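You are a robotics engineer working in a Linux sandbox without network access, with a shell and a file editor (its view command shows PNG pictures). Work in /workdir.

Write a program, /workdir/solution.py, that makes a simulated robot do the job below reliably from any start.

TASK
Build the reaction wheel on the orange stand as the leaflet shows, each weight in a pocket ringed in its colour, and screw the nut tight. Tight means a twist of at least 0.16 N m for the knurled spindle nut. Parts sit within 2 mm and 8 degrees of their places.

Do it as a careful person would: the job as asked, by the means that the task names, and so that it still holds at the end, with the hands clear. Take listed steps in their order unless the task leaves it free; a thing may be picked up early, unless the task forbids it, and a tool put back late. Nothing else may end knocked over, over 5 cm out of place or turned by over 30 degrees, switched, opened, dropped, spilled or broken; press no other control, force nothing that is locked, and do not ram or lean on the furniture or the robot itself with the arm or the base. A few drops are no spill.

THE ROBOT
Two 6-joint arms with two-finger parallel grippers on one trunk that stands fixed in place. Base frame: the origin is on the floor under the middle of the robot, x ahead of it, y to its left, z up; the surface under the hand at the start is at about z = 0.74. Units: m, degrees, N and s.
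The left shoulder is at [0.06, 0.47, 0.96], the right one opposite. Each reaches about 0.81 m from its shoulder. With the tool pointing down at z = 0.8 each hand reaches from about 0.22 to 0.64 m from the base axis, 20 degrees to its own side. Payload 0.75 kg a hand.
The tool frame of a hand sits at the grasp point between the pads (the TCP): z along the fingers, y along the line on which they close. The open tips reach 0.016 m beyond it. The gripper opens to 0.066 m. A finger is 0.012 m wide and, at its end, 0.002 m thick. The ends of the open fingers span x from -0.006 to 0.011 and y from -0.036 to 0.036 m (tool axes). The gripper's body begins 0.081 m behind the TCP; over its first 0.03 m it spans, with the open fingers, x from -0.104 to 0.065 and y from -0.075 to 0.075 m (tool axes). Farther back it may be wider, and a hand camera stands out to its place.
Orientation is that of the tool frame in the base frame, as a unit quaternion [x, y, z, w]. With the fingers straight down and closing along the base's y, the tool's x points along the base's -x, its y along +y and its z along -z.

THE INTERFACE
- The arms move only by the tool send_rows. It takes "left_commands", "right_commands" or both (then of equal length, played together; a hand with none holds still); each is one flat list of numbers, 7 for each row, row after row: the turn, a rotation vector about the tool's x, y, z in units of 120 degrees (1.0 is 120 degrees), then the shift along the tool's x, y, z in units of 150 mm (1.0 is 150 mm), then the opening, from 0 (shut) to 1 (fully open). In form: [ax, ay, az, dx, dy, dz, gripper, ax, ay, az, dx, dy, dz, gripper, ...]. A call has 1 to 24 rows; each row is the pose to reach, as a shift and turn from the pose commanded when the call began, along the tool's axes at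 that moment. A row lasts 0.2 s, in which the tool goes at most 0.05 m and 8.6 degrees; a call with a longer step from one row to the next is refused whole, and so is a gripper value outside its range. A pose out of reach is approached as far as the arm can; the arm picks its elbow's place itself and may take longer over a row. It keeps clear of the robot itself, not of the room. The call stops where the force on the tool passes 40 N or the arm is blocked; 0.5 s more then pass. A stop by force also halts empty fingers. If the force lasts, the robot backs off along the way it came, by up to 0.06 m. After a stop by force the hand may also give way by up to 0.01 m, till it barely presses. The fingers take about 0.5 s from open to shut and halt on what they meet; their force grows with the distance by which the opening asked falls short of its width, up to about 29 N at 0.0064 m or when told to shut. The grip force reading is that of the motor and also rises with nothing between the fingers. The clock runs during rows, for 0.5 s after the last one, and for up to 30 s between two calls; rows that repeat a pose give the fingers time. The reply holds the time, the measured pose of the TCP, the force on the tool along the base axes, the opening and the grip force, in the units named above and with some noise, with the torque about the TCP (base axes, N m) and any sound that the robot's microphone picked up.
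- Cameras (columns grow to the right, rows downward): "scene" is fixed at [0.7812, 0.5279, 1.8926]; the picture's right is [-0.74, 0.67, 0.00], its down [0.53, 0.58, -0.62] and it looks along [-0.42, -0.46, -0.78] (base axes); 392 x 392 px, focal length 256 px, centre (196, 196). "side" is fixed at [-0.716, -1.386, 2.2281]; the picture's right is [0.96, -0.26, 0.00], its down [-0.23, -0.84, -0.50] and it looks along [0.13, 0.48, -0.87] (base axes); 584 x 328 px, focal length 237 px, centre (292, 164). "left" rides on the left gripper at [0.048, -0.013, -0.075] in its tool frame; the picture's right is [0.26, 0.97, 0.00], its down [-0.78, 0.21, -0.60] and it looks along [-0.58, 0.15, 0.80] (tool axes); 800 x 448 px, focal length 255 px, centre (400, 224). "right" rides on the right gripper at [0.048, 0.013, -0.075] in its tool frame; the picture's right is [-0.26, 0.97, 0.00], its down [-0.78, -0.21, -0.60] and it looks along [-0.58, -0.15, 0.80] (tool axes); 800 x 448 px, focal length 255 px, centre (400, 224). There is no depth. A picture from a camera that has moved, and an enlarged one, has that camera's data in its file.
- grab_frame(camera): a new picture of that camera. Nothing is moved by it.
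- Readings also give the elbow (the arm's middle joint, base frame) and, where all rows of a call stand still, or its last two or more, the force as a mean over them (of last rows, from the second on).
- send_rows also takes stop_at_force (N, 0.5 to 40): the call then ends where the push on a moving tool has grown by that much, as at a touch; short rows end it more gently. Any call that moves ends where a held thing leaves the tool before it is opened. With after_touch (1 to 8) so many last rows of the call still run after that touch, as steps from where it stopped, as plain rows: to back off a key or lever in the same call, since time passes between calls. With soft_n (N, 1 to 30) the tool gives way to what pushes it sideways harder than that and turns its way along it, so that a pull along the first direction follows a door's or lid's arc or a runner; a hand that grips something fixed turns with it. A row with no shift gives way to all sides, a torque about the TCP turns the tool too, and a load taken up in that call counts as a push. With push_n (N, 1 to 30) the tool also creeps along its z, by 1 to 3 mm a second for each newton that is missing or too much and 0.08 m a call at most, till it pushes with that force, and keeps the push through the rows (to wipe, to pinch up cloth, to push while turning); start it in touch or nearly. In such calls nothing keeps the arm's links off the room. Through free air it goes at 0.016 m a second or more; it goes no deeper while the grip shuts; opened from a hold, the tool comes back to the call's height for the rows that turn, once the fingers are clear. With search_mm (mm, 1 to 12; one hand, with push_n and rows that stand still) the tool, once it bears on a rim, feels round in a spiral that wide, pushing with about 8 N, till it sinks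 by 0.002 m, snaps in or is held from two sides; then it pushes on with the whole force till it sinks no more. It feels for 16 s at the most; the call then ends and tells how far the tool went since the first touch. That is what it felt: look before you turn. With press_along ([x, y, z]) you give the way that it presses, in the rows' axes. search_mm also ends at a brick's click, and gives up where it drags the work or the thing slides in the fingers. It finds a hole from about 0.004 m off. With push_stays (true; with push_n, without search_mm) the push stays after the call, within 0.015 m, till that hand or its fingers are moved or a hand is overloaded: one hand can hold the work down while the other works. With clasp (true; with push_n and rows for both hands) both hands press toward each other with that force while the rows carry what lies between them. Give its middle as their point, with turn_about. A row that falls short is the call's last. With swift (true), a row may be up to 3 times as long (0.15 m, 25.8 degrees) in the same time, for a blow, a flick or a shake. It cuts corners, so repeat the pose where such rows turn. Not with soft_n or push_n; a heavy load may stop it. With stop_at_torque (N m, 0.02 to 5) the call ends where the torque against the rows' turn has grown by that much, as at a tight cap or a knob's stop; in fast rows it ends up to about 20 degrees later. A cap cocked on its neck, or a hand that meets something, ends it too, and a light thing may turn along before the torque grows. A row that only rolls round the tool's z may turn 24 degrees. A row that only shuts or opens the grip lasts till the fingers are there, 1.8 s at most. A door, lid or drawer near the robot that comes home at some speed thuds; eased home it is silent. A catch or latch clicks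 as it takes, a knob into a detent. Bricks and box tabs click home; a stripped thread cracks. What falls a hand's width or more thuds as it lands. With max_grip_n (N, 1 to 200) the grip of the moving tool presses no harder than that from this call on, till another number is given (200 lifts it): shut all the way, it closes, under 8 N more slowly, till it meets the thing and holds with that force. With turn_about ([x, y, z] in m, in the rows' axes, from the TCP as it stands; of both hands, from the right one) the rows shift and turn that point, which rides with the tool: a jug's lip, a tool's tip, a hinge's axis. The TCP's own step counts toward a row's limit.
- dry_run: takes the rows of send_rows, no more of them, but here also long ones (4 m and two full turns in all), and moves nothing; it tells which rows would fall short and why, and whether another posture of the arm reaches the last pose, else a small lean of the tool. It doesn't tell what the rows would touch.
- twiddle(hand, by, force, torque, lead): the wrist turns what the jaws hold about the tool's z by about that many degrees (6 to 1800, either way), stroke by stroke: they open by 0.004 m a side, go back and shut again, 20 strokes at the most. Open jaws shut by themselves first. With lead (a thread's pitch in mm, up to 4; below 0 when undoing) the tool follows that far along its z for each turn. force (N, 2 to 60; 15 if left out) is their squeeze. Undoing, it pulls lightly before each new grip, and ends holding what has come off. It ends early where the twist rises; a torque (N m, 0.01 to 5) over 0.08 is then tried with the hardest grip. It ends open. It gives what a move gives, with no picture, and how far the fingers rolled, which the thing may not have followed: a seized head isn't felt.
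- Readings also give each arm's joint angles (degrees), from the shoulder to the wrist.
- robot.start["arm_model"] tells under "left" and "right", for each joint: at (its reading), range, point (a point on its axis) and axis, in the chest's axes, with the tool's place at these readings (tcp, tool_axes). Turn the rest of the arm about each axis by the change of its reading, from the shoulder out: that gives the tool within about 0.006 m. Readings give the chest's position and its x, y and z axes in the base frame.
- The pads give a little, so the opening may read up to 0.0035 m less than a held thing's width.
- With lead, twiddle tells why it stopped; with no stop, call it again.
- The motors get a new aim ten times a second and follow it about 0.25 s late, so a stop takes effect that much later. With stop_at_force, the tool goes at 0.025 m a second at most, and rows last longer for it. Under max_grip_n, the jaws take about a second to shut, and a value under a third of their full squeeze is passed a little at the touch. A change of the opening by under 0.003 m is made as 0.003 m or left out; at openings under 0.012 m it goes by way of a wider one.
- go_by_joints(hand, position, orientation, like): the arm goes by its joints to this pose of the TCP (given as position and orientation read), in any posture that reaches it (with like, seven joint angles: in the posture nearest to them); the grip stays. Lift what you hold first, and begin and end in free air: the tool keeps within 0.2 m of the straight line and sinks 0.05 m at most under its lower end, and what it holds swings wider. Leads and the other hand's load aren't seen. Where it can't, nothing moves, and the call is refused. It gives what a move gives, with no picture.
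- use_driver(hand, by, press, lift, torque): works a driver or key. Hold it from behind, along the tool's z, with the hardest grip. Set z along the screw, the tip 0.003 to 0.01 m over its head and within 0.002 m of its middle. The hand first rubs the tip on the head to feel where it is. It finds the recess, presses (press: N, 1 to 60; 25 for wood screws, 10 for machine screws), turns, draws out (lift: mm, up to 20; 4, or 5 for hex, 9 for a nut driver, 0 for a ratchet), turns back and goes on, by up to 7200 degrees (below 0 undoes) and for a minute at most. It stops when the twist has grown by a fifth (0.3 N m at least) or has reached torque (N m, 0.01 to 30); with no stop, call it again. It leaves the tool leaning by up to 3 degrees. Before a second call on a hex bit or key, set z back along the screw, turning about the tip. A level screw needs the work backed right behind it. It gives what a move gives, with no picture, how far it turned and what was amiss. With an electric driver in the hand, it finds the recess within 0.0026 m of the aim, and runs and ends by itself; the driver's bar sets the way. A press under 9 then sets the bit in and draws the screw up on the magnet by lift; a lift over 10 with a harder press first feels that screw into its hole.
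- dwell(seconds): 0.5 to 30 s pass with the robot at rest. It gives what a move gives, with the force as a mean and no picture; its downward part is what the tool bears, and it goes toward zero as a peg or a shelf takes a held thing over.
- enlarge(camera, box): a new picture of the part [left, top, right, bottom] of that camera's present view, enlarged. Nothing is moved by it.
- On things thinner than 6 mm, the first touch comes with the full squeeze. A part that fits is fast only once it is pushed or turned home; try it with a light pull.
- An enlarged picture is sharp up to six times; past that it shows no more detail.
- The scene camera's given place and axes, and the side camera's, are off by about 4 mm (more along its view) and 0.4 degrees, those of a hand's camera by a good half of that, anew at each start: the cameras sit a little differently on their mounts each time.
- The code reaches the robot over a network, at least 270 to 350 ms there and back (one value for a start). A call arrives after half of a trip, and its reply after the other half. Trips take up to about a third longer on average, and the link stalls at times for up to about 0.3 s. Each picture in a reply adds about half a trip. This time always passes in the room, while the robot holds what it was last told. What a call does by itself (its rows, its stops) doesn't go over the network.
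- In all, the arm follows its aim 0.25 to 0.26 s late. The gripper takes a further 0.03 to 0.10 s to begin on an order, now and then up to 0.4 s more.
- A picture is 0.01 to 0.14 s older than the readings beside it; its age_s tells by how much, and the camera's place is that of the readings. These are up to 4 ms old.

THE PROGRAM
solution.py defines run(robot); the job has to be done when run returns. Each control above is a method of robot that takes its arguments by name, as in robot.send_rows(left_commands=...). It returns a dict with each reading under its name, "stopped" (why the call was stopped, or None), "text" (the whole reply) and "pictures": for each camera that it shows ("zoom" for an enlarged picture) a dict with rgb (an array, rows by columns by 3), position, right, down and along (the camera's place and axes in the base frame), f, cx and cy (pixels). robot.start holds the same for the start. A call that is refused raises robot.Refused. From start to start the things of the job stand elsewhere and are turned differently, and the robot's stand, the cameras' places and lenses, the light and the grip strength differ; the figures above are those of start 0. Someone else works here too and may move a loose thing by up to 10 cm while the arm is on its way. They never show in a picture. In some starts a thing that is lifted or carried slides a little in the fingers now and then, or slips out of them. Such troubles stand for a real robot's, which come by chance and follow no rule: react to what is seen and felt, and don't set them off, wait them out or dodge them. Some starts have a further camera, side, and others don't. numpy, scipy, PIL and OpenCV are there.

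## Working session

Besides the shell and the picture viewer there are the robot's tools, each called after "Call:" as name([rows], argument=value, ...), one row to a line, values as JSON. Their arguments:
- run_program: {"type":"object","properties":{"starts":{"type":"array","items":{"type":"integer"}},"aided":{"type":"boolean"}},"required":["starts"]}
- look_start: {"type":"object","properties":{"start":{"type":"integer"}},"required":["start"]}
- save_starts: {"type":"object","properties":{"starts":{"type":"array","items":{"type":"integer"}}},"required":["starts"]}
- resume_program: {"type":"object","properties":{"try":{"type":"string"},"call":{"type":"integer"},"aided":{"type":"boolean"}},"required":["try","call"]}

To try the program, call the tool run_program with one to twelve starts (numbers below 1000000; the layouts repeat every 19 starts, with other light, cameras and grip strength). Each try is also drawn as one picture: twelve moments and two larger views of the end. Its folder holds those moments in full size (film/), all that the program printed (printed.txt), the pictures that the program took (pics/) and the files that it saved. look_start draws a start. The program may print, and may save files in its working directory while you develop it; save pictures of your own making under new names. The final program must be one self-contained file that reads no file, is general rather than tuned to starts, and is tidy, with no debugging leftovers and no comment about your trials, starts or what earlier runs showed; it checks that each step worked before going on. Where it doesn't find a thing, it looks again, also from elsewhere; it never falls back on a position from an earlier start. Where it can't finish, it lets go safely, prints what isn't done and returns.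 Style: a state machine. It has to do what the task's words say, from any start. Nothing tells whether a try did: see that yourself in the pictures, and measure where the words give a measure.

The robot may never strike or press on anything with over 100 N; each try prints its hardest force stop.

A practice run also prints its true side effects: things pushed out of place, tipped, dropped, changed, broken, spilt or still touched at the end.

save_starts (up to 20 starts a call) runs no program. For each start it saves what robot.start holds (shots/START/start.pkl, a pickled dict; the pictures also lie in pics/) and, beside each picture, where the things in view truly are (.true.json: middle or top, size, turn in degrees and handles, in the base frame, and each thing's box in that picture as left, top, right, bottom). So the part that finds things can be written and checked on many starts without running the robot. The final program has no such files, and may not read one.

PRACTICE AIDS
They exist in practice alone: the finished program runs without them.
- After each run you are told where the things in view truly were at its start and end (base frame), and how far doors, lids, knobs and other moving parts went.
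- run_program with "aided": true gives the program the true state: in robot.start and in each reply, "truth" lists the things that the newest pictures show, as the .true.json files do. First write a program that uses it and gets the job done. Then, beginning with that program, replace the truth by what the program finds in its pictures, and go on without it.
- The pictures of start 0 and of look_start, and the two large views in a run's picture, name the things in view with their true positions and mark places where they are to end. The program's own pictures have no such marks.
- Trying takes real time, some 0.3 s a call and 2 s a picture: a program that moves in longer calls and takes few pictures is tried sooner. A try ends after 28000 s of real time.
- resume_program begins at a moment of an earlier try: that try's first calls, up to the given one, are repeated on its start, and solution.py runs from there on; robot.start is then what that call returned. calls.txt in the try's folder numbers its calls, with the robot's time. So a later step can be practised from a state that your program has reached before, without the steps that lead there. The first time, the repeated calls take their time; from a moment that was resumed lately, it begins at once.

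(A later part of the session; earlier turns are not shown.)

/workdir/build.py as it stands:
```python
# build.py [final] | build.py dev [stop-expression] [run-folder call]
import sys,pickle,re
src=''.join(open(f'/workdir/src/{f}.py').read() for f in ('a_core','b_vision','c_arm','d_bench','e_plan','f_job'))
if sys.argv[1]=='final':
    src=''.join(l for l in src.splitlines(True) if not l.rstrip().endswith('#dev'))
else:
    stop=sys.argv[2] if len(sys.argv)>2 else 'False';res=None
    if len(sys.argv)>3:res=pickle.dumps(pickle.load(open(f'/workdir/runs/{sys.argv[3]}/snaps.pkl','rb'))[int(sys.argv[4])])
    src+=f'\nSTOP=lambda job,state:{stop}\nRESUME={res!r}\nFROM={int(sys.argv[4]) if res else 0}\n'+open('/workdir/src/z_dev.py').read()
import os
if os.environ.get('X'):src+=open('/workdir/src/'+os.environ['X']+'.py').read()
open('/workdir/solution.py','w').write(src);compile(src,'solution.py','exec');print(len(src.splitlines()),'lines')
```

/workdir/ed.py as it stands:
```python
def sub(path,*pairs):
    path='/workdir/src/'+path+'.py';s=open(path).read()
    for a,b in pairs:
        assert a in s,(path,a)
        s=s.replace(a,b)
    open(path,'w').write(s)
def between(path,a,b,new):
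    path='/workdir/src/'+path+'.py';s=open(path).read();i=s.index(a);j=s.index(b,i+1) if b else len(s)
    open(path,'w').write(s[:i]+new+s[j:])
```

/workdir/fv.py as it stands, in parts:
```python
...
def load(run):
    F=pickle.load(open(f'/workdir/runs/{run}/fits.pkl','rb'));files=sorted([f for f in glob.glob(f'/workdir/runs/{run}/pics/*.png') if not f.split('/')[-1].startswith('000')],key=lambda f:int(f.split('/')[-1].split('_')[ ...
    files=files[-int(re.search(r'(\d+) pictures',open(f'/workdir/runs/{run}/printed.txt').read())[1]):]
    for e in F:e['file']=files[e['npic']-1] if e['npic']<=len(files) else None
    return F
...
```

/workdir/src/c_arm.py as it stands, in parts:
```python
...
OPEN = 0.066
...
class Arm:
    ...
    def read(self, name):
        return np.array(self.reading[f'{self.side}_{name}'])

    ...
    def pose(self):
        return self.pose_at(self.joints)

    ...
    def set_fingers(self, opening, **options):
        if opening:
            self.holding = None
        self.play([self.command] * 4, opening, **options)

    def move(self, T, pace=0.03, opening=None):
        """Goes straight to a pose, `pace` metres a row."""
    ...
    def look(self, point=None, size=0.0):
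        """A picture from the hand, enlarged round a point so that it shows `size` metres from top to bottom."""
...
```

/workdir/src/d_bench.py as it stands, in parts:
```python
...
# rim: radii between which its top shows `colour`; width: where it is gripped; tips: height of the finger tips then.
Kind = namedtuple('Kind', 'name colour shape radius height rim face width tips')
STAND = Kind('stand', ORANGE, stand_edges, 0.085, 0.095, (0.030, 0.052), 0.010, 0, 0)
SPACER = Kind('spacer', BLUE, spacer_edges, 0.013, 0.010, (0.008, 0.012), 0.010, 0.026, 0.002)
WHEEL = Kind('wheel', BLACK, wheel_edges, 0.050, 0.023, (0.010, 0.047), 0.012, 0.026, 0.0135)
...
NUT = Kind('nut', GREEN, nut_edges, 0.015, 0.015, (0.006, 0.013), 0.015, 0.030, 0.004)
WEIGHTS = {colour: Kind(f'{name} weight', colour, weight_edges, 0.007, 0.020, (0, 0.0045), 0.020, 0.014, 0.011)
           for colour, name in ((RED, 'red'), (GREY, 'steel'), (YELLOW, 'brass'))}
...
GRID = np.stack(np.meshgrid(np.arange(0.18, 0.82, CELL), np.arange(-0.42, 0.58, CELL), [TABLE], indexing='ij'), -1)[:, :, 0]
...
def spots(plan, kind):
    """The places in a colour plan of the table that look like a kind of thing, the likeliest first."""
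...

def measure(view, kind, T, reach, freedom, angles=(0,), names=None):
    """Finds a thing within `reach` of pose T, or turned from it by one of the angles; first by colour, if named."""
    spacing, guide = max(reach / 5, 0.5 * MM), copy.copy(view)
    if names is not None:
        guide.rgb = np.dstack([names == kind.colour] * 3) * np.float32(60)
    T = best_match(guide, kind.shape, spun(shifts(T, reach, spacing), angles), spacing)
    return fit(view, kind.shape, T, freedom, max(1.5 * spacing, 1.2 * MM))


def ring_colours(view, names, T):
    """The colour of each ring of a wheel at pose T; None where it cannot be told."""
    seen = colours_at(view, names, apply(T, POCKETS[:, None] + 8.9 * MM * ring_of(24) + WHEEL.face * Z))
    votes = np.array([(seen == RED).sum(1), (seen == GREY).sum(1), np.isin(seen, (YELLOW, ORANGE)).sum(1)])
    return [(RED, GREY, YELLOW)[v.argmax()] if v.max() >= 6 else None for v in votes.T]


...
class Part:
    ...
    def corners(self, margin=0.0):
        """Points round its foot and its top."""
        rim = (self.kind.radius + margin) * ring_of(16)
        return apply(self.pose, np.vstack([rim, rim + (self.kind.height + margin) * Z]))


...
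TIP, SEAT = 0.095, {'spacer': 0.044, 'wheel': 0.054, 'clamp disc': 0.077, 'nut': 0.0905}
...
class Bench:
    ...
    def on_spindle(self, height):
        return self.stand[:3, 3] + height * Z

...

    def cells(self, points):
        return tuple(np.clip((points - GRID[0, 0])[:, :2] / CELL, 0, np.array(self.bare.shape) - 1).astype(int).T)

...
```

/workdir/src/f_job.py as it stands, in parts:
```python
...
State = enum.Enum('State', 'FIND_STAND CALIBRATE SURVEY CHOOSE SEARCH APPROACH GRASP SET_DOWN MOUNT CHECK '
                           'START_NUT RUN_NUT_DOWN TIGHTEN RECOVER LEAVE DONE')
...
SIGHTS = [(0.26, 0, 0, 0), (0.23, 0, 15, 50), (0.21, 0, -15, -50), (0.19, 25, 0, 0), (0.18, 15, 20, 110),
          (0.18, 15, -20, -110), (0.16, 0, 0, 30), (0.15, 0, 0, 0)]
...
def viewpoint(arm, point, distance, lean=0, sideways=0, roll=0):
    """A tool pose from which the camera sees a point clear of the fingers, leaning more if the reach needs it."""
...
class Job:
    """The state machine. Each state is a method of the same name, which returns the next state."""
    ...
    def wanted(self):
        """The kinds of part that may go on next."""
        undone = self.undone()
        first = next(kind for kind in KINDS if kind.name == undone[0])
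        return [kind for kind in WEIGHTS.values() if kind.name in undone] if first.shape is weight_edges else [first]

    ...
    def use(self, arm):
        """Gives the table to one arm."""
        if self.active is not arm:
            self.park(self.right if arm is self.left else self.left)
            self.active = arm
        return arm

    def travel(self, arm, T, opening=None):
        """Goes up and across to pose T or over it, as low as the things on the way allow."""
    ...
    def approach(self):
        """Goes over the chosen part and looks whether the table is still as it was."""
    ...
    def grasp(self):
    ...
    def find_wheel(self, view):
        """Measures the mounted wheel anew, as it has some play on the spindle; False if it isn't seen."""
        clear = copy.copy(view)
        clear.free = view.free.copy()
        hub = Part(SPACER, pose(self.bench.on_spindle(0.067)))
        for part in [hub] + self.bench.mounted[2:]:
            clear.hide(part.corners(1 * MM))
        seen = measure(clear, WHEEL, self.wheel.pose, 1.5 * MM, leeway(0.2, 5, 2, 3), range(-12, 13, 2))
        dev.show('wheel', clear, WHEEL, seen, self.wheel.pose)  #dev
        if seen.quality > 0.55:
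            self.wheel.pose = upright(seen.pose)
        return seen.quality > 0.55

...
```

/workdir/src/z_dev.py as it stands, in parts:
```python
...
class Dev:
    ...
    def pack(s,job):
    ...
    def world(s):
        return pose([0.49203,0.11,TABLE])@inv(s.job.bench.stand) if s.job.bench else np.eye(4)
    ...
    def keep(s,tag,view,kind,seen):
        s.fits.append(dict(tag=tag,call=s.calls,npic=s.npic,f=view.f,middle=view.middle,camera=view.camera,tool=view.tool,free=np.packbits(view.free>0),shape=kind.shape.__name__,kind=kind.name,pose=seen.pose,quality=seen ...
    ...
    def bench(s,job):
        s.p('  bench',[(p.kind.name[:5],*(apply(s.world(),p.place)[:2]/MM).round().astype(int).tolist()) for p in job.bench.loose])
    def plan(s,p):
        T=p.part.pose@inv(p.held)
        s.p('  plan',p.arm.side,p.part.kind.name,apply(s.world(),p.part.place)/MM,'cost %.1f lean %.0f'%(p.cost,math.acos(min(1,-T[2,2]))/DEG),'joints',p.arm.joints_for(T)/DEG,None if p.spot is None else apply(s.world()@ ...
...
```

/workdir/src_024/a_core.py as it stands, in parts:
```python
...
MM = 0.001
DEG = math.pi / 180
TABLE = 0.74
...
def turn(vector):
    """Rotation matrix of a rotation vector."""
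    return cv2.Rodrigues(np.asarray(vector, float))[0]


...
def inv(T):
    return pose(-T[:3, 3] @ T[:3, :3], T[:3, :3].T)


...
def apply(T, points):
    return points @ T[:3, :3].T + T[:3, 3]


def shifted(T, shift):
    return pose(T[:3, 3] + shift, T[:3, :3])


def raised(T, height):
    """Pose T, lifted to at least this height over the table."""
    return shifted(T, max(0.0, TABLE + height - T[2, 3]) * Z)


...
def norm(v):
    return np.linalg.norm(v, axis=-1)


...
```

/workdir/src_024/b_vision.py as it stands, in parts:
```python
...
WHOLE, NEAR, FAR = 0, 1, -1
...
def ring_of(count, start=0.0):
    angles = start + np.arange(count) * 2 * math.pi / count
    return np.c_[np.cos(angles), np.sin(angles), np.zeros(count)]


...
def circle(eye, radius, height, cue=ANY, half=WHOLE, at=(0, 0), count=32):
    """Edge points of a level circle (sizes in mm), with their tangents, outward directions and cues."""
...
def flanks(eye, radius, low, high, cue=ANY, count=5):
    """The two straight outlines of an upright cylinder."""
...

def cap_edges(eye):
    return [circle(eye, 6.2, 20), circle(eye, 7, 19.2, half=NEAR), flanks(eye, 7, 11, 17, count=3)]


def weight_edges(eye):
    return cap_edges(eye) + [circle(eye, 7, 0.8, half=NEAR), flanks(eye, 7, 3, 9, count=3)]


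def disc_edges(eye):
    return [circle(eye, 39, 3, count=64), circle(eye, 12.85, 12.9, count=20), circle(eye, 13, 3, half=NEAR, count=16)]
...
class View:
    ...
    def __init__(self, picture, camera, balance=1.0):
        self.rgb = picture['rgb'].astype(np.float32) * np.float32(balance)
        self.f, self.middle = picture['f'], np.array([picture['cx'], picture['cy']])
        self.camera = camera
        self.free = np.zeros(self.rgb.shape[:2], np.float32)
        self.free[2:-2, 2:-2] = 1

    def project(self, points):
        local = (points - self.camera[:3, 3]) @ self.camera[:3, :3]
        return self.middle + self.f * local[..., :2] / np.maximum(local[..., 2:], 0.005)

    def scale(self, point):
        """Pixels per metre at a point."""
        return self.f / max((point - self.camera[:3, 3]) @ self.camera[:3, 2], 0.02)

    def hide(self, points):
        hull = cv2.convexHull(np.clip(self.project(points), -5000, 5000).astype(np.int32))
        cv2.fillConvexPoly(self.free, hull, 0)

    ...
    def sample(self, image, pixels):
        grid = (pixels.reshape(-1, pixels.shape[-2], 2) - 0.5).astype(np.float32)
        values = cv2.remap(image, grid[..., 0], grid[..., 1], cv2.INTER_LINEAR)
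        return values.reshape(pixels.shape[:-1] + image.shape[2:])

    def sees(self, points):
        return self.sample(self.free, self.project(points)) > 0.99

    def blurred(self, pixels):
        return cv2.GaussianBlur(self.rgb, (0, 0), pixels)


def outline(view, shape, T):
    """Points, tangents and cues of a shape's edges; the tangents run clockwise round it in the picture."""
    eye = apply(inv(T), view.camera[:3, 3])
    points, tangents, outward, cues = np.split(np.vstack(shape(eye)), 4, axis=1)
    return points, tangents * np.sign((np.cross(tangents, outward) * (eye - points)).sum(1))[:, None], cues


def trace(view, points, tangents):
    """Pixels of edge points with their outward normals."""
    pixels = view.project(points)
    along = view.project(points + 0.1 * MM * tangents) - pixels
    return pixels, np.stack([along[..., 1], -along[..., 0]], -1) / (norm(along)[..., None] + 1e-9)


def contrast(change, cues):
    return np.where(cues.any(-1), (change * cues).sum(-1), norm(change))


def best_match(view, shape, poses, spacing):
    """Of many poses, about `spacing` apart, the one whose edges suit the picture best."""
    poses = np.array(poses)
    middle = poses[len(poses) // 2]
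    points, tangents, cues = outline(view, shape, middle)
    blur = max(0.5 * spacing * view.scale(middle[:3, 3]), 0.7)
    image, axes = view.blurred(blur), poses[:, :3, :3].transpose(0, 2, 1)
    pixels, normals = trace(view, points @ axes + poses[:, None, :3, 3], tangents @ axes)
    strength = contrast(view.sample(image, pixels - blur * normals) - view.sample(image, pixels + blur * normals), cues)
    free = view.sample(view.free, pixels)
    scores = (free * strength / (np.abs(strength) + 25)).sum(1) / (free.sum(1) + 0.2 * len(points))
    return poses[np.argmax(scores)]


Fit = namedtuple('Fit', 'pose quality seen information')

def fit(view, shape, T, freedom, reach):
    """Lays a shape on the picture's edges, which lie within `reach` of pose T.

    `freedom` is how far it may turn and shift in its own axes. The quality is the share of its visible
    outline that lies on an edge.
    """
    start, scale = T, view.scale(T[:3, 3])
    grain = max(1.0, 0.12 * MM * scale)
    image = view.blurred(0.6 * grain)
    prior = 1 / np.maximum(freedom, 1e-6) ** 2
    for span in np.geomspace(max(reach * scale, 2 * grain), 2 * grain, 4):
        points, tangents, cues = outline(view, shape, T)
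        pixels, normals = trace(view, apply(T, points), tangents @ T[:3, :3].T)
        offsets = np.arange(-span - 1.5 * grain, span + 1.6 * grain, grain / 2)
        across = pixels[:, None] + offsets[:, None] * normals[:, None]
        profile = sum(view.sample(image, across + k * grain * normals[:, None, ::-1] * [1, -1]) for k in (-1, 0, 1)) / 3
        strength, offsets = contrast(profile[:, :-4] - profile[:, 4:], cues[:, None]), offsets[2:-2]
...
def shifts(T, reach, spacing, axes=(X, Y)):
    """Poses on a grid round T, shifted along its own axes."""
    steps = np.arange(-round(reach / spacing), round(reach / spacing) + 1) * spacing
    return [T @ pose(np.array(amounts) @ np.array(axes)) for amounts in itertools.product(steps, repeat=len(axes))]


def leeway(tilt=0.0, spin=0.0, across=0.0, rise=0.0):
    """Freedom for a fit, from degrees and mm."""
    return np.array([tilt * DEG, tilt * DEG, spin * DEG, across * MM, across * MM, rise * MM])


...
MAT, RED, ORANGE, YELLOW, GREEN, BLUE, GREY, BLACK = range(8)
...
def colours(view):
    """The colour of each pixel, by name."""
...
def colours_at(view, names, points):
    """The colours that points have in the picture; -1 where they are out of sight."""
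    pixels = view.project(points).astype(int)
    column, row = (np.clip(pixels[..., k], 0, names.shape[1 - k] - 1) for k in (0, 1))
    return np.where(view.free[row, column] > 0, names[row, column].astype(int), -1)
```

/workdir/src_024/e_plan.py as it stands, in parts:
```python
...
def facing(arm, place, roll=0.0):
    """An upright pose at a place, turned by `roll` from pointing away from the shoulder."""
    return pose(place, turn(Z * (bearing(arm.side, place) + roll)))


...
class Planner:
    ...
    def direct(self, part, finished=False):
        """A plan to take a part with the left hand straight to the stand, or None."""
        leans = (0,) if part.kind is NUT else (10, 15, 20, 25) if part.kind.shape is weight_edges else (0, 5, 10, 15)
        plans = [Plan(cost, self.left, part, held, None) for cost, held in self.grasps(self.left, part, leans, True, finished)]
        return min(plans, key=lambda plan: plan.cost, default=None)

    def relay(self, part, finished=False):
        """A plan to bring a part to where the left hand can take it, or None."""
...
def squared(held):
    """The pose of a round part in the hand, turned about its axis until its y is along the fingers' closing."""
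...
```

View /workdir/tmp/m.png

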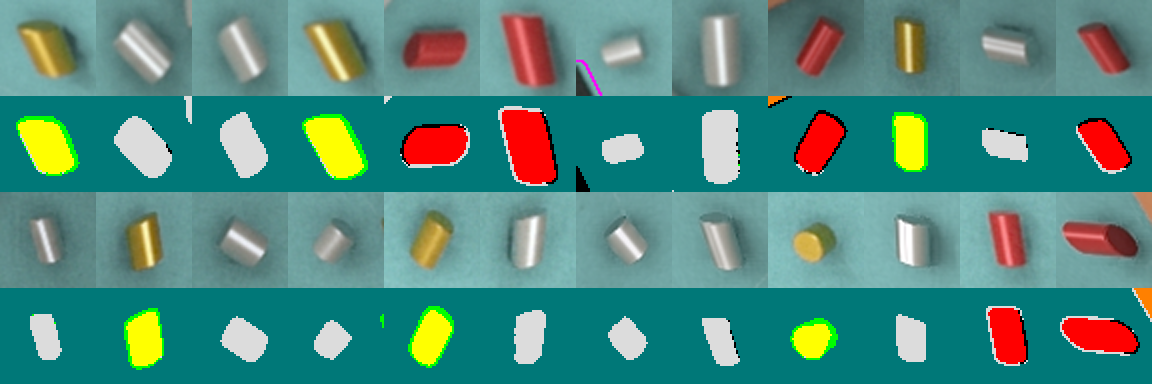

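```bash
cd /workdir && python3 - <<'E'
exec(open('ed.py').read())
sub('b_vision',("""def cap_edges(eye):
    return [circle(eye, 6.2, 20), circle(eye, 7, 19.2, half=NEAR), flanks(eye, 7, 11, 17, count=3)]


def weight_edges(eye):
    return cap_edges(eye) + [circle(eye, 7, 0.8, half=NEAR), flanks(eye, 7, 3, 9, count=3)]
""","""def cap_edges(eye):
    face = [circle(eye, 6.2, 20)] if eye[2] > 20 * MM else []
    return face + [circle(eye, 7, 19.2, half=NEAR), flanks(eye, 7, 11, 17, count=3)]


def weight_edges(eye):
    face = [circle(eye, 6.2, 0)] if eye[2] < 0 else []
    return face + cap_edges(eye) + [circle(eye, 7, 0.8, half=NEAR), flanks(eye, 7, 3, 9, count=3)]
"""))
sub('d_bench',("def ring_colours(","""def measure_lying(view, kind, middle, reach, rise, names=None):
    \"\"\"Finds a weight that lies on its side within `reach` of a point. Its pose has x pointing down.\"\"\"
    spacing, sightings = max(reach / 5, 0.5 * MM), []
    for heading in np.arange(0, 180, 15) * DEG:
        lying = pose(rotation=turn(Z * heading) @ turn(Y * 90 * DEG)) @ pose(-kind.height / 2 * Z)
        T = best_match(guide(view, kind, names), kind.shape, [T @ lying for T in shifts(pose(middle), reach, spacing)], spacing)
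        sightings.append(fit(view, kind.shape, T, np.array([10 * DEG, 0, 0, rise, 5 * MM, 5 * MM]), max(1.5 * spacing, 1.2 * MM)))
    return max(sightings, key=lambda each: each.quality)


def ring_colours("""),
("""    spacing, guide = max(reach / 5, 0.5 * MM), copy.copy(view)
    if names is not None:
        guide.rgb = np.dstack([names == kind.colour] * 3) * np.float32(60)
    T = best_match(guide, kind.shape""","""    spacing = max(reach / 5, 0.5 * MM)
    T = best_match(guide(view, kind, names), kind.shape"""),
("def measure(view,","""def guide(view, kind, names):
    \"\"\"The picture reduced to where it has a thing's colour, if the colours are named.\"\"\"
    view = copy.copy(view)
    if names is not None:
        view.rgb = np.dstack([names == kind.colour] * 3) * np.float32(60)
    return view


def measure(view,"""))
E
cat > ly2.py <<'E'
__name__='x';exec(open('/workdir/fv.py').read())
import time
class dev:scan=lambda v:0
out=[];t0=time.time()
for run in sys.argv[1:]:
    for i,e in enumerate(load(run)):
        if e['tag'] not in('lying','scan'):continue
        v=view(e);names=colours(v);plan=colours_at(v,names,GRID+0.02*Z);eye=v.camera[:3,3]
        W=[(t,apply(inv(e['world']),np.array(t['centre']))) for t in e['truth'] if 'weight' in t['name']]
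        for kind in WEIGHTS.values():
            for place in spots(plan,kind):
                if norm(place-eye)>0.45 or not W:continue
                t,p=min(W,key=lambda w:norm(w[1]-place))
                if norm((p-place)[:2])>0.03:continue
                a=measure(v,kind,pose(place),10*MM,leeway(0,0,5,0),names=names)
                top=place+0.02*Z;mid=top+(top-eye)*(0.02-0.009)/(eye[2]-top[2]);mid[2]=TABLE+0.007
                b=measure_lying(v,kind,mid,8*MM,0,names)
                out.append((t.get('tilt',0)>45,kind.colour,a.quality,b.quality,norm(apply((b if t.get('tilt',0)>45 else a).pose,0.01*Z)-p)/MM,min(a.seen,b.seen),v.scale(p),i,run))
pickle.dump(out,open('tmp/ly.pkl','wb'));print(len(out),time.time()-t0)
for ly in (0,1):
  for c in (RED,GREY,YELLOW):
    A=np.array([o[2:7] for o in out if o[0]==ly and o[1]==c and o[5]>0.7]);d=A[:,1]-A[:,0]
    print(ly,c,len(A),'qa',np.percentile(A[:,0],[0,10,50,90,100]),'qb',np.percentile(A[:,1],[0,10,50,90,100]),'b-a',np.percentile(d,[0,5,10,50,90,95,100]),'err',np.percentile(A[:,2],[50,90,100]))
E
python3 ly2.py 031_start1 031_start4 031_start13
```

```text
417 102.33886861801147
0 1 54 qa [0.26 0.3  0.71 0.84 0.97] qb [0.41 0.44 0.68 0.78 0.91] b-a [-0.41 -0.35 -0.29 -0.05  0.39  0.43  0.49] err [ 2.14 20.86 27.08]
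0 6 76 qa [0.49 0.6  0.79 0.87 0.89] qb [0.27 0.34 0.48 0.63 0.79] b-a [-0.47 -0.41 -0.38 -0.27 -0.17 -0.15 -0.07] err [0.89 2.19 3.73]
0 3 54 qa [0.27 0.39 0.82 0.9  0.97] qb [0.34 0.43 0.63 0.75 0.82] b-a [-0.4  -0.34 -0.31 -0.22  0.34  0.38  0.48] err [ 0.93 17.84 24.55]
1 1 52 qa [0.28 0.31 0.44 0.59 0.68] qb [0.45 0.64 0.79 0.92 1.  ] b-a [-0.01  0.13  0.17  0.38  0.48  0.5   0.54] err [1.08 3.04 6.26]
1 6 99 qa [0.22 0.3  0.42 0.52 0.61] qb [0.41 0.55 0.7  0.82 0.95] b-a [-0.02  0.07  0.14  0.28  0.43  0.45  0.57] err [ 1.14  4.42 11.1 ]
1 3 44 qa [0.19 0.28 0.42 0.59 0.81] qb [0.61 0.65 0.76 0.89 1.  ] b-a [0.07 0.11 0.2  0.35 0.44 0.46 0.47] err [ 1.02  2.28 42.97]
```

```bash
cd /workdir && cat > ly3.py <<'E'
__name__='x';exec(open('/workdir/fv.py').read())
out=pickle.load(open('tmp/ly.pkl','rb'))
for o in out:
    if not o[0] and o[3]-o[2]>-0.05 and o[5]>0.7:print(np.array(o[:8],float),o[8])
E
python3 ly3.py | head -50; python3 - <<'E'
import pickle
F=pickle.load(open('/workdir/runs/031_start1/fits.pkl','rb'))
for t in F[-15]['truth']:print(t)
E
```

```text
[  0.     1.     0.66   0.68   1.13   1.   828.86  16.  ] 031_start1
[  0.     1.     0.76   0.77   0.91   1.   656.65  17.  ] 031_start1
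[  0.     1.     0.59   0.7    0.4    1.   808.72  19.  ] 031_start1
[  0.     1.     0.36   0.63  16.55   1.   808.72  19.  ] 031_start1
[  0.     3.     0.34   0.76  22.27   1.   840.29  27.  ] 031_start1
[   0.      1.      0.26    0.49   27.08    1.   1287.94   30.  ] 031_start1
[  0.     1.     0.63   0.7    1.36   1.   756.69  33.  ] 031_start1
[  0.     1.     0.37   0.82  23.86   1.   756.69  33.  ] 031_start1
[   0.      1.      0.28    0.62   24.14    1.   1042.19   36.  ] 031_start1
[  0.     3.     0.34   0.82  19.33   1.   908.26  39.  ] 031_start1
[  0.     1.     0.64   0.78   0.96   1.   944.32  42.  ] 031_start1
[  0.     1.     0.35   0.77  17.22   1.   944.32  42.  ] 031_start1
[  0.     1.     0.36   0.67  15.86   1.   794.37  16.  ] 031_start4
[  0.     1.     0.79   0.84   0.7    0.75 640.84  17.  ] 031_start4
[  0.     1.     0.42   0.91  16.43   0.74 640.84  17.  ] 031_start4
[  0.     1.     0.75   0.72   1.02   1.   698.65  19.  ] 031_start4
[  0.     1.     0.38   0.76  17.04   1.   698.65  19.  ] 031_start4
[  0.     1.     0.45   0.77  19.43   1.   578.11  20.  ] 031_start4
[   0.      1.      0.26    0.68   19.98    1.   1029.77   23.  ] 031_start4
[   0.      1.      0.27    0.42   24.32    1.   1320.06   24.  ] 031_start4
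[  0.     1.     0.77   0.72   3.3    1.   872.16  24.  ] 031_start4
[  0.     1.     0.38   0.72  18.28   1.   872.16  24.  ] 031_start4
[   0.      1.      0.3     0.48   20.44    1.   1140.42   27.  ] 031_start4
[  0.     1.     0.34   0.79  21.04   1.   832.46  27.  ] 031_start4
[   0.      1.      0.27    0.43   18.33    1.   1589.57   30.  ] 031_start4
[   0.      1.      0.32    0.7    17.4     1.   1050.5    30.  ] 031_start4
[   0.      1.      0.3     0.43   21.14    1.   1280.05   36.  ] 031_start4
[  0.     1.     0.32   0.72  18.64   1.   897.88  36.  ] 031_start4
[   0.      3.      0.27    0.63   18.4     0.79 1080.28   22.  ] 031_start13
[   0.      3.      0.3     0.63   24.51    1.   1018.05   24.  ] 031_start13
[  0.     3.     0.34   0.75  16.53   0.86 987.93  24.  ] 031_start13
[   0.      1.      0.38    0.56   13.56    0.95 1184.96   27.  ] 031_start13
[  0.     3.     0.46   0.81  20.53   1.   884.03  27.  ] 031_start13
[  0.     3.     0.54   0.78  24.55   1.   768.06  32.  ] 031_start13
[  0.     3.     0.36   0.71  14.5    1.   875.57  57.  ] 031_start13
{'name': 'spacer ring', 'centre': [0.322, 0.142, 0.745], 'size': [0.026, 0.026, 0.01], 'yaw': -106.0, 'tilt': 0, 'foot_top_z': [0.74, 0.75]}
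{'name': 'pocketed reaction wheel', 'centre': [0.574, 0.335, 0.751], 'size': [0.099, 0.099, 0.023], 'yaw': -57.0, 'tilt': 0, 'foot_top_z': [0.74, 0.763]}
{'name': 'brass rim weight', 'centre': [0.475, -0.063, 0.747], 'size': [0.014, 0.014, 0.02], 'yaw': -49.0, 'tilt': 90, 'foot_top_z': [0.737, 0.757]}
{'name': 'steel rim weight', 'centre': [0.353, 0.026, 0.747], 'size': [0.014, 0.014, 0.02], 'yaw': 22.0, 'tilt': 90, 'foot_top_z': [0.739, 0.755]}
{'name': 'brass rim weight', 'centre': [0.407, -0.043, 0.747], 'size': [0.014, 0.014, 0.02], 'yaw': 146.0, 'tilt': 90, 'foot_top_z': [0.737, 0.757]}
{'name': 'aluminium rim weight', 'centre': [0.618, 0.003, 0.747], 'size': [0.014, 0.014, 0.02], 'yaw': -165.0, 'tilt': 90, 'foot_top_z': [0.739, 0.755]}
{'name': 'steel rim weight', 'centre': [0.325, 0.018, 0.747], 'size': [0.014, 0.014, 0.02], 'yaw': 162.0, 'tilt': 90, 'foot_top_z': [0.737, 0.757]}
{'name': 'clamp disc', 'centre': [0.602, -0.067, 0.746], 'size': [0.078, 0.078, 0.013], 'yaw': -54.0, 'tilt': 0, 'foot_top_z': [0.74, 0.753]}
{'name': 'leaflet', 'centre': [0.775, 0.193, 0.873], 'size': [0.42, 0.193, 0.265], 'yaw': -89.0, 'tilt': 0, 'foot_top_z': [0.74, 1.005]}
```

```bash
cd /workdir && cp src_024/d_bench.py src/d_bench.py && python3 - <<'E'
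exec(open('ed.py').read())
between('b_vision','def best_match(','Fit = namedtuple','''def match_scores(view, shape, poses, spacing):
    """How well the edges of a shape suit the picture at each of many poses, which lie about `spacing` apart."""
    poses = np.array(poses)
    middle = poses[len(poses) // 2]
    points, tangents, cues = outline(view, shape, middle)
    blur = max(round(0.5 * spacing * view.scale(middle[:3, 3]), 1), 0.7)
    image, axes = view.blurred(blur), poses[:, :3, :3].transpose(0, 2, 1)
    pixels, normals = trace(view, points @ axes + poses[:, None, :3, 3], tangents @ axes)
    strength = contrast(view.sample(image, pixels - blur * normals) - view.sample(image, pixels + blur * normals), cues)
    free = view.sample(view.free, pixels)
    return (free * strength / (np.abs(strength) + 25)).sum(1) / (free.sum(1) + 0.2 * len(points))


def best_match(view, shape, poses, spacing):
    return poses[np.argmax(match_scores(view, shape, poses, spacing))]


''')
sub('b_vision',("""        return cv2.GaussianBlur(self.rgb, (0, 0), pixels)
""","""        if pixels not in self.blurs:
            self.blurs[pixels] = cv2.GaussianBlur(self.rgb, (0, 0), pixels)
        return self.blurs[pixels]

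    def copy(self, rgb=None):
        \"\"\"The same view with a mask of its own, or with other pixels.\"\"\"
        other = copy.copy(self)
        other.free = self.free.copy()
        if rgb is not None:
            other.rgb, other.blurs = rgb, {}
        return other
"""),("        self.camera = camera\n","        self.camera, self.blurs = camera, {}\n"),
("image = view.blurred(0.6 * grain)","image = view.blurred(round(0.6 * grain, 1))"),
("    def hide(self, points):","""    def point_at(self, pixel, height):
        \"\"\"The point that a pixel shows at some height over the table.\"\"\"
        ray = self.camera[:3, :3] @ np.r_[(pixel - self.middle) / self.f, 1]
        return self.camera[:3, 3] + ray * (TABLE + height - self.camera[2, 3]) / min(ray[2], -0.01)

    def hide(self, points):"""))
sub('d_bench',("""    spacing, guide = max(reach / 5, 0.5 * MM), copy.copy(view)
    if names is not None:
        guide.rgb = np.dstack([names == kind.colour] * 3) * np.float32(60)
""","""    spacing = max(reach / 5, 0.5 * MM)
    guide = view if names is None else view.copy(np.dstack([names == kind.colour] * 3) * np.float32(60))
"""),("def ring_colours(",'''def measure_tumbled(view, kind, point):
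    """Finds a part that lies anyhow, at any height up to the spindle's tip, about on the line of sight to a point."""
    eye, size = view.camera[:3, 3], math.hypot(kind.radius, kind.height / 2)
    spacing, sight = size / 6, (point - eye) / norm(point - eye)
    far, near = ((TABLE + height - eye[2]) / sight[2] for height in (0.004, TIP + 0.005))
    across = Rotation.align_vectors([sight], [Z])[0].as_matrix()
    middles = np.array([T[:3, 3] for distance in np.geomspace(near, far, 7)
                        for T in shifts(pose(eye + distance * sight, across), 3 * spacing, spacing)])
    options = []
    for tilt in np.arange(0, 121 if kind.reversible else 61, 15) * DEG:
        for heading in np.linspace(0, 2 * math.pi, max(1, round(24 * math.sin(tilt))), endpoint=False):
            for spin in range(0, 45, 9) if kind is WHEEL else (0,):
                axes = turn(Z * heading) @ turn(Y * tilt) @ turn(Z * spin * DEG)
                if axes[:, 2] @ sight < 0.1:
                    poses = np.tile(pose(rotation=axes), (len(middles), 1, 1))
                    poses[:, :3, 3] = middles - kind.height / 2 * axes[:, 2]
                    scores = match_scores(view, kind.shape, poses, spacing)
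                    options.append((scores.max(), poses[scores.argmax()]))
    freedom, sightings = leeway(15, 10 * (kind is WHEEL), 20, 20), []
    for _, T in sorted(options, key=lambda option: -option[0])[:12]:
        rough = fit(view, kind.shape, T, freedom, 1.5 * spacing)
        sightings.append(fit(view, kind.shape, rough.pose, freedom, 1 * MM))
    return max(sightings, key=lambda each: each.quality * min(each.seen, 0.8))


def ring_colours('''),
("Kind = namedtuple('Kind', 'name colour shape radius height rim face width tips')","Kind = namedtuple('Kind', 'name colour shape radius height rim face width tips reversible', defaults=[False])"),
("0.010, 0.026, 0.002)","0.010, 0.026, 0.002, True)"),("0.020, 0.014, 0.011)","0.020, 0.014, 0.011, True)"),
("    def cells(self, points):",'''    def patches(self, view, kind):
        """Points where a picture shows a patch of a part's colour that nothing known accounts for, likeliest first."""
        names, view = colours(view), view.copy()
        for part in self.loose + [part for part in self.mounted if part.kind.colour == kind.colour]:
            view.hide(part.corners(1.5 * MM))
        view.hide(np.vstack([self.on_spindle(height) + 6 * MM * ring_of(8) for height in (0.077 if self.mounted[1:] else 0.044, TIP)]))
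        width = max(2, round(4.5 * MM * view.scale(view.point_at(view.middle, 0.03))))
        mask = cv2.morphologyEx(np.uint8((names == kind.colour) * view.free), cv2.MORPH_OPEN,
                                cv2.getStructuringElement(cv2.MORPH_ELLIPSE, (width, width)))
        _, _, stats, pixels = cv2.connectedComponentsWithStats(mask)
        options = []
        for area, pixel in zip(stats[1:, cv2.CC_STAT_AREA], pixels[1:]):
            point = view.point_at(pixel, 0.03)
            oddness = abs(math.log(area / view.scale(point) ** 2 / (math.pi * (kind.radius ** 2 + kind.height ** 2 / 16))))
            if oddness < 1.8 and norm(point - view.camera[:3, 3]) < 0.33:
                options.append((oddness, point))
        return [point for _, point in sorted(options, key=lambda option: option[0])]

    def cells(self, points):'''))
sub('f_job',("""        clear = copy.copy(view)
        clear.free = view.free.copy()
""","""        clear = view.copy()
"""))
E
cat > src/x13.py <<'E'

# drop each weight somewhere over the stand, then take pictures of it
def drops(job):
    if len(job.bench.mounted)<2 or not job.wanted()[0].shape is weight_edges:return choose(job)
    if len(job.empty_pockets)>6:return choose(job)
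    rng=np.random.default_rng(int(job.bench.loose[0].place[0]*1e4));arm=job.left
    for part in [p for p in job.bench.loose if p.kind.shape is weight_edges]:
        job.plan=job.planner.direct(part) or job.planner.relay(part)
        if job.plan is None or job.approach() is not State.GRASP:continue
        try:
            job.grasp();arm=job.plan.arm
            if not arm.holding:continue
            a=rng.uniform(0,6.28);p=job.bench.on_spindle(rng.uniform(0.082,0.11))+rng.uniform(0.025,0.06)*np.array([math.cos(a),math.sin(a),0])
            T=facing(arm,p)@inv(squared(arm.held));job.travel(arm,shifted(T,0.02*Z));arm.move(T,0.006);arm.set_fingers(0.017)
        except Slipped:pass
        arm.move(raised(arm.pose,0.16))
    arm=job.use(job.left);middle=job.bench.on_spindle(0.04)
    for sight in SIGHTS[1:]:
        arm.move(viewpoint(arm,middle,sight[0]-0.03,*sight[1:]),opening=OPEN);view=arm.look();dev.keep('wide',view,STAND,Fit(np.eye(4),0,0,0))
        for t in job.robot.grab_frame(camera='left')['truth']:
            p=apply(inv(dev.world()),np.array(t['centre']))
            if 'weight' in t['name'] and abs(t['centre'][2]-0.807)+t['tilt']/1e3>0.003 and view.sees(p[None,None]).all():
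                v=arm.look(view.point_at(view.project(p+rng.normal(0,0.002,3)),0.03),0.055);dev.keep('zoom',v,STAND,Fit(pose(p),0,0,0));dev.fits[-1]['t']=t
    dev.snaps['end']=('',dev.pack(job))
    return State.DONE
choose=Job.choose;Job.choose=drops
E
X=x13 python3 build.py dev
```

```text
1574 lines
```

Call:
run_program(starts=[1,4,13,8,16,5], aided=true)

```text
start 1: the program ran to its end; ended at 700 s after 488 calls; force stops 0; side effects: none; picture: runs/032_start1/film.png
truly, at the start (base frame, m): spacer ring middle [0.322, 0.142, 0.745], turned -106.0 degrees; pocketed reaction wheel middle [0.574, 0.335, 0.751], turned -57.0 degrees; brass rim weight middle [0.493, -0.05, 0.75], turned -103.0 degrees; steel rim weight middle [0.355, 0.009, 0.75], turned -57.0 degrees; aluminium rim weight middle [0.33, -0.046, 0.75], turned -63.0 degrees; steel rim weight middle [0.433, -0.11, 0.75], turned -55.0 degrees; brass rim weight middle [0.394, -0.056, 0.75], turned -105.0 degrees; steel rim weight middle [0.398, -0.096, 0.75], turned -88.0 degrees; steel rim weight middle [0.322, -0.002, 0.75], turned -90.0 degrees; clamp disc middle [0.602, -0.067, 0.746], turned -54.0 degrees; knurled spindle nut middle [0.615, 0.122, 0.747], turned -89.0 degrees
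truly, at the end (base frame, m): pocketed reaction wheel middle [0.492, 0.11, 0.805], turned -90.0 degrees; brass rim weight middle [0.455, -0.006, 0.747], turned -179.0 degrees; steel rim weight middle [0.48, 0.085, 0.816], turned -42.0 degrees; aluminium rim weight middle [0.455, 0.109, 0.807], turned -44.0 degrees; steel rim weight middle [0.433, -0.11, 0.75], turned -55.0 degrees; brass rim weight middle [0.569, 0.111, 0.75], turned -96.0 degrees; steel rim weight middle [0.477, 0.122, 0.808], turned -51.0 degrees; aluminium rim weight middle [0.456, 0.091, 0.816], turned -52.0 degrees; steel rim weight middle [0.466, 0.136, 0.807], turned -69.0 degrees; clamp disc middle [0.602, -0.067, 0.746], turned -54.0 degrees; knurled spindle nut middle [0.615, 0.122, 0.747], turned -89.0 degrees; leaflet middle [0.775, 0.193, 0.873], turned -89.0 degrees
Setback: the steel weight is not where it was.
Setback: the steel weight is not between the fingers.
Not done: brass weight, steel weight, brass weight, steel weight, red weight, steel weight, clamp disc, nut.
real 471 s, cpu 23 s, 488 calls, 119 pictures

start 4: the program ran to its end; ended at 666 s after 461 calls; force stops 0; side effects: none; picture: runs/032_start4/film.png
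truly, at the start (base frame, m): spacer ring middle [0.334, 0.138, 0.745], turned -73.0 degrees; pocketed reaction wheel middle [0.536, 0.373, 0.751], turned -54.0 degrees; brass rim weight middle [0.402, -0.024, 0.75], turned -83.0 degrees; steel rim weight middle [0.507, -0.058, 0.75], turned -58.0 degrees; aluminium rim weight middle [0.496, -0.149, 0.75], turned -83.0 degrees; steel rim weight middle [0.394, 0.011, 0.75], turned -59.0 degrees; brass rim weight middle [0.366, -0.048, 0.75], turned -80.0 degrees; steel rim weight middle [0.553, -0.189, 0.75], turned -98.0 degrees; aluminium rim weight middle [0.583, 0.103, 0.75], turned -105.0 degrees; steel rim weight middle [0.455, -0.036, 0.75], turned -67.0 degrees; clamp disc middle [0.577, -0.059, 0.746], turned -85.0 degrees; knurled spindle nut middle [0.559, 0.26, 0.747], turned -112.0 degrees
truly, at the end (base frame, m): pocketed reaction wheel middle [0.492, 0.11, 0.805], turned -87.0 degrees; brass rim weight middle [0.49, 0.146, 0.807], turned -66.0 degrees; steel rim weight middle [0.419, 0.049, 0.747], turned -32.0 degrees; aluminium rim weight middle [0.433, 0.031, 0.747], turned -174.0 degrees; steel rim weight middle [0.518, 0.121, 0.816], turned -43.0 degrees; brass rim weight middle [0.426, 0.089, 0.75], turned -114.0 degrees; steel rim weight middle [0.464, 0.016, 0.747], turned -45.0 degrees; aluminium rim weight middle [0.455, 0.107, 0.807], turned -92.0 degrees; steel rim weight middle [0.508, 0.136, 0.816], turned -48.0 degrees; clamp disc middle [0.577, -0.059, 0.746], turned -85.0 degrees; knurled spindle nut middle [0.559, 0.26, 0.747], turned -112.0 degrees; leaflet middle [0.733, 0.21, 0.873], turned -89.0 degrees
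Setback: the brass weight did not go in.
Not done: steel weight, steel weight, brass weight, steel weight, red weight, steel weight, clamp disc, nut.
real 463 s, cpu 24 s, 461 calls, 125 pictures

start 13: the program ran to its end; ended at 591 s after 442 calls; force stops 0; side effects: none; picture: runs/032_start13/film.png
truly, at the start (base frame, m): spacer ring middle [0.392, 0.191, 0.745], turned -82.0 degrees; pocketed reaction wheel middle [0.427, 0.346, 0.751], turned -23.0 degrees; brass rim weight middle [0.574, 0.017, 0.75], turned -110.0 degrees; steel rim weight middle [0.385, 0.108, 0.75], turned -128.0 degrees; aluminium rim weight middle [0.338, -0.044, 0.75], turned -86.0 degrees; steel rim weight middle [0.511, -0.076, 0.75], turned -67.0 degrees; brass rim weight middle [0.459, -0.093, 0.75], turned -121.0 degrees; steel rim weight middle [0.552, -0.024, 0.75], turned -94.0 degrees; aluminium rim weight middle [0.475, -0.003, 0.75], turned -88.0 degrees; steel rim weight middle [0.391, 0.033, 0.75], turned -89.0 degrees; clamp disc middle [0.583, -0.103, 0.746], turned -83.0 degrees; knurled spindle nut middle [0.587, 0.186, 0.747], turned -71.0 degrees
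truly, at the end (base frame, m): pocketed reaction wheel middle [0.492, 0.11, 0.805], turned -87.0 degrees; brass rim weight middle [0.408, 0.051, 0.747], turned 145.0 degrees; steel rim weight middle [0.465, 0.134, 0.807], turned -115.0 degrees; aluminium rim weight middle [0.496, 0.073, 0.81], turned -93.0 degrees; steel rim weight middle [0.479, 0.076, 0.757], turned -177.0 degrees; brass rim weight middle [0.459, -0.093, 0.75], turned -121.0 degrees; steel rim weight middle [0.455, 0.108, 0.807], turned -73.0 degrees; aluminium rim weight middle [0.581, 0.138, 0.747], turned -77.0 degrees; steel rim weight middle [0.471, 0.082, 0.811], turned -25.0 degrees; clamp disc middle [0.583, -0.103, 0.746], turned -83.0 degrees; knurled spindle nut middle [0.587, 0.186, 0.747], turned -71.0 degrees; leaflet middle [0.769, 0.178, 0.873], turned -83.0 degrees
Setback: the steel weight is not between the fingers.
Setback: the brass weight is not between the fingers.
Not done: brass weight, red weight, brass weight, steel weight, red weight, steel weight, clamp disc, nut.
real 417 s, cpu 22 s, 442 calls, 119 pictures

start 8: the program ran to its end; ended at 735 s after 493 calls; force stops 0; side effects: none; picture: runs/032_start8/film.png
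truly, at the start (base frame, m): spacer ring middle [0.364, 0.142, 0.745], turned -110.0 degrees; pocketed reaction wheel middle [0.45, 0.333, 0.751], turned -66.0 degrees; brass rim weight middle [0.586, 0.039, 0.75], turned -60.0 degrees; steel rim weight middle [0.486, -0.048, 0.75], turned -73.0 degrees; aluminium rim weight middle [0.476, -0.175, 0.75], turned -91.0 degrees; steel rim weight middle [0.362, 0.034, 0.75], turned -88.0 degrees; brass rim weight middle [0.577, 0.004, 0.75], turned -98.0 degrees; steel rim weight middle [0.492, -0.118, 0.75], turned -112.0 degrees; aluminium rim weight middle [0.436, -0.021, 0.75], turned -111.0 degrees; steel rim weight middle [0.347, -0.009, 0.75], turned -84.0 degrees; clamp disc middle [0.599, -0.084, 0.746], turned -55.0 degrees; knurled spindle nut middle [0.566, 0.214, 0.747], turned -106.0 degrees
truly, at the end (base frame, m): pocketed reaction wheel middle [0.492, 0.11, 0.805], turned -94.0 degrees; steel rim weight middle [0.522, 0.218, 0.747], turned -49.0 degrees; aluminium rim weight middle [0.468, -0.001, 0.747], turned -160.0 degrees; steel rim weight middle [0.464, 0.085, 0.807], turned -84.0 degrees; brass rim weight middle [0.425, 0.141, 0.75], turned -149.0 degrees; steel rim weight middle [0.47, 0.029, 0.75], turned -101.0 degrees; aluminium rim weight middle [0.476, 0.07, 0.816], turned -79.0 degrees; steel rim weight middle [0.468, 0.138, 0.807], turned -70.0 degrees; clamp disc middle [0.599, -0.084, 0.746], turned -55.0 degrees; knurled spindle nut middle [0.571, 0.225, 0.747], turned -138.0 degrees; leaflet middle [0.763, 0.266, 0.873], turned -76.0 degrees
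Setback: the red weight is not down in its place.
Not done: brass weight, red weight, brass weight, steel weight, red weight, steel weight, clamp disc, nut.
real 473 s, cpu 28 s, 493 calls, 125 pictures

start 16: the program ran to its end; ended at 628 s after 450 calls; force stops 0; side effects: none; picture: runs/032_start16/film.png
truly, at the start (base frame, m): spacer ring middle [0.517, 0.274, 0.745], turned -60.0 degrees; pocketed reaction wheel middle [0.41, 0.351, 0.751], turned -78.0 degrees; brass rim weight middle [0.411, 0.001, 0.75], turned -67.0 degrees; steel rim weight middle [0.444, 0.002, 0.75], turned -118.0 degrees; aluminium rim weight middle [0.323, -0.046, 0.75], turned -61.0 degrees; steel rim weight middle [0.453, -0.105, 0.75], turned -115.0 degrees; brass rim weight middle [0.35, 0.021, 0.75], turned -92.0 degrees; steel rim weight middle [0.488, -0.105, 0.75], turned -79.0 degrees; aluminium rim weight middle [0.432, -0.033, 0.75], turned -124.0 degrees; steel rim weight middle [0.47, -0.064, 0.75], turned -63.0 degrees; clamp disc middle [0.589, -0.076, 0.746], turned -85.0 degrees; knurled spindle nut middle [0.578, 0.24, 0.747], turned -91.0 degrees; leaflet middle [0.745, 0.218, 0.873], turned -97.0 degrees
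truly, at the end (base frame, m): pocketed reaction wheel middle [0.492, 0.11, 0.805], turned -90.0 degrees; brass rim weight middle [0.402, 0.082, 0.747], turned -75.0 degrees; steel rim weight middle [0.31, 0.016, 0.747], turned -122.0 degrees; aluminium rim weight middle [0.456, 0.11, 0.807], turned -38.0 degrees; steel rim weight middle [0.426, 0.065, 0.747], turned -103.0 degrees; brass rim weight middle [0.492, 0.146, 0.807], turned -70.0 degrees; steel rim weight middle [0.465, 0.01, 0.747], turned -76.0 degrees; aluminium rim weight middle [0.512, 0.102, 0.815], turned -108.0 degrees; steel rim weight middle [0.451, 0.048, 0.76], turned -54.0 degrees; clamp disc middle [0.589, -0.076, 0.746], turned -85.0 degrees; knurled spindle nut middle [0.578, 0.24, 0.747], turned -91.0 degrees; leaflet middle [0.745, 0.218, 0.873], turned -97.0 degrees
Not done: steel weight, steel weight, brass weight, steel weight, red weight, steel weight, clamp disc, nut.
real 421 s, cpu 21 s, 450 calls, 113 pictures

start 5: the program ran to its end; ended at 719 s after 480 calls; force stops 0; side effects: rw weight2 on the floor; picture: runs/032_start5/film.png
truly, at the start (base frame, m): spacer ring middle [0.402, 0.204, 0.745], turned -114.0 degrees; pocketed reaction wheel middle [0.433, 0.337, 0.751], turned -55.0 degrees; brass rim weight middle [0.539, -0.067, 0.75], turned -120.0 degrees; steel rim weight middle [0.551, -0.013, 0.75], turned -97.0 degrees; aluminium rim weight middle [0.445, -0.169, 0.75], turned -118.0 degrees; steel rim weight middle [0.391, 0.022, 0.75], turned -108.0 degrees; brass rim weight middle [0.329, -0.023, 0.75], turned -82.0 degrees; steel rim weight middle [0.382, -0.15, 0.75], turned -69.0 degrees; aluminium rim weight middle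 [0.591, 0.112, 0.75], turned -96.0 degrees; steel rim weight middle [0.504, -0.103, 0.75], turned -61.0 degrees; clamp disc middle [0.621, 0.016, 0.746], turned -90.0 degrees; knurled spindle nut middle [0.568, 0.284, 0.747], turned -93.0 degrees
truly, at the end (base frame, m): pocketed reaction wheel middle [0.492, 0.11, 0.805], turned -88.0 degrees; brass rim weight middle [0.487, 0.037, 0.75], turned -31.0 degrees; steel rim weight middle [0.455, 0.107, 0.81], turned -109.0 degrees; steel rim weight middle [0.465, 0.135, 0.807], turned -96.0 degrees; brass rim weight middle [0.491, 0.146, 0.807], turned -58.0 degrees; steel rim weight middle [0.413, 0.08, 0.747], turned 172.0 degrees; aluminium rim weight middle [0.551, 0.027, 0.75], turned 17.0 degrees; steel rim weight middle [0.428, 0.069, 0.75], turned -44.0 degrees; clamp disc middle [0.621, 0.016, 0.746], turned -90.0 degrees; knurled spindle nut middle [0.568, 0.284, 0.747], turned -93.0 degrees; leaflet middle [0.785, 0.198, 0.873], turned -94.0 degrees
Not done: red weight, steel weight, brass weight, steel weight, red weight, steel weight, clamp disc, nut.
real 485 s, cpu 28 s, 480 calls, 128 pictures
```

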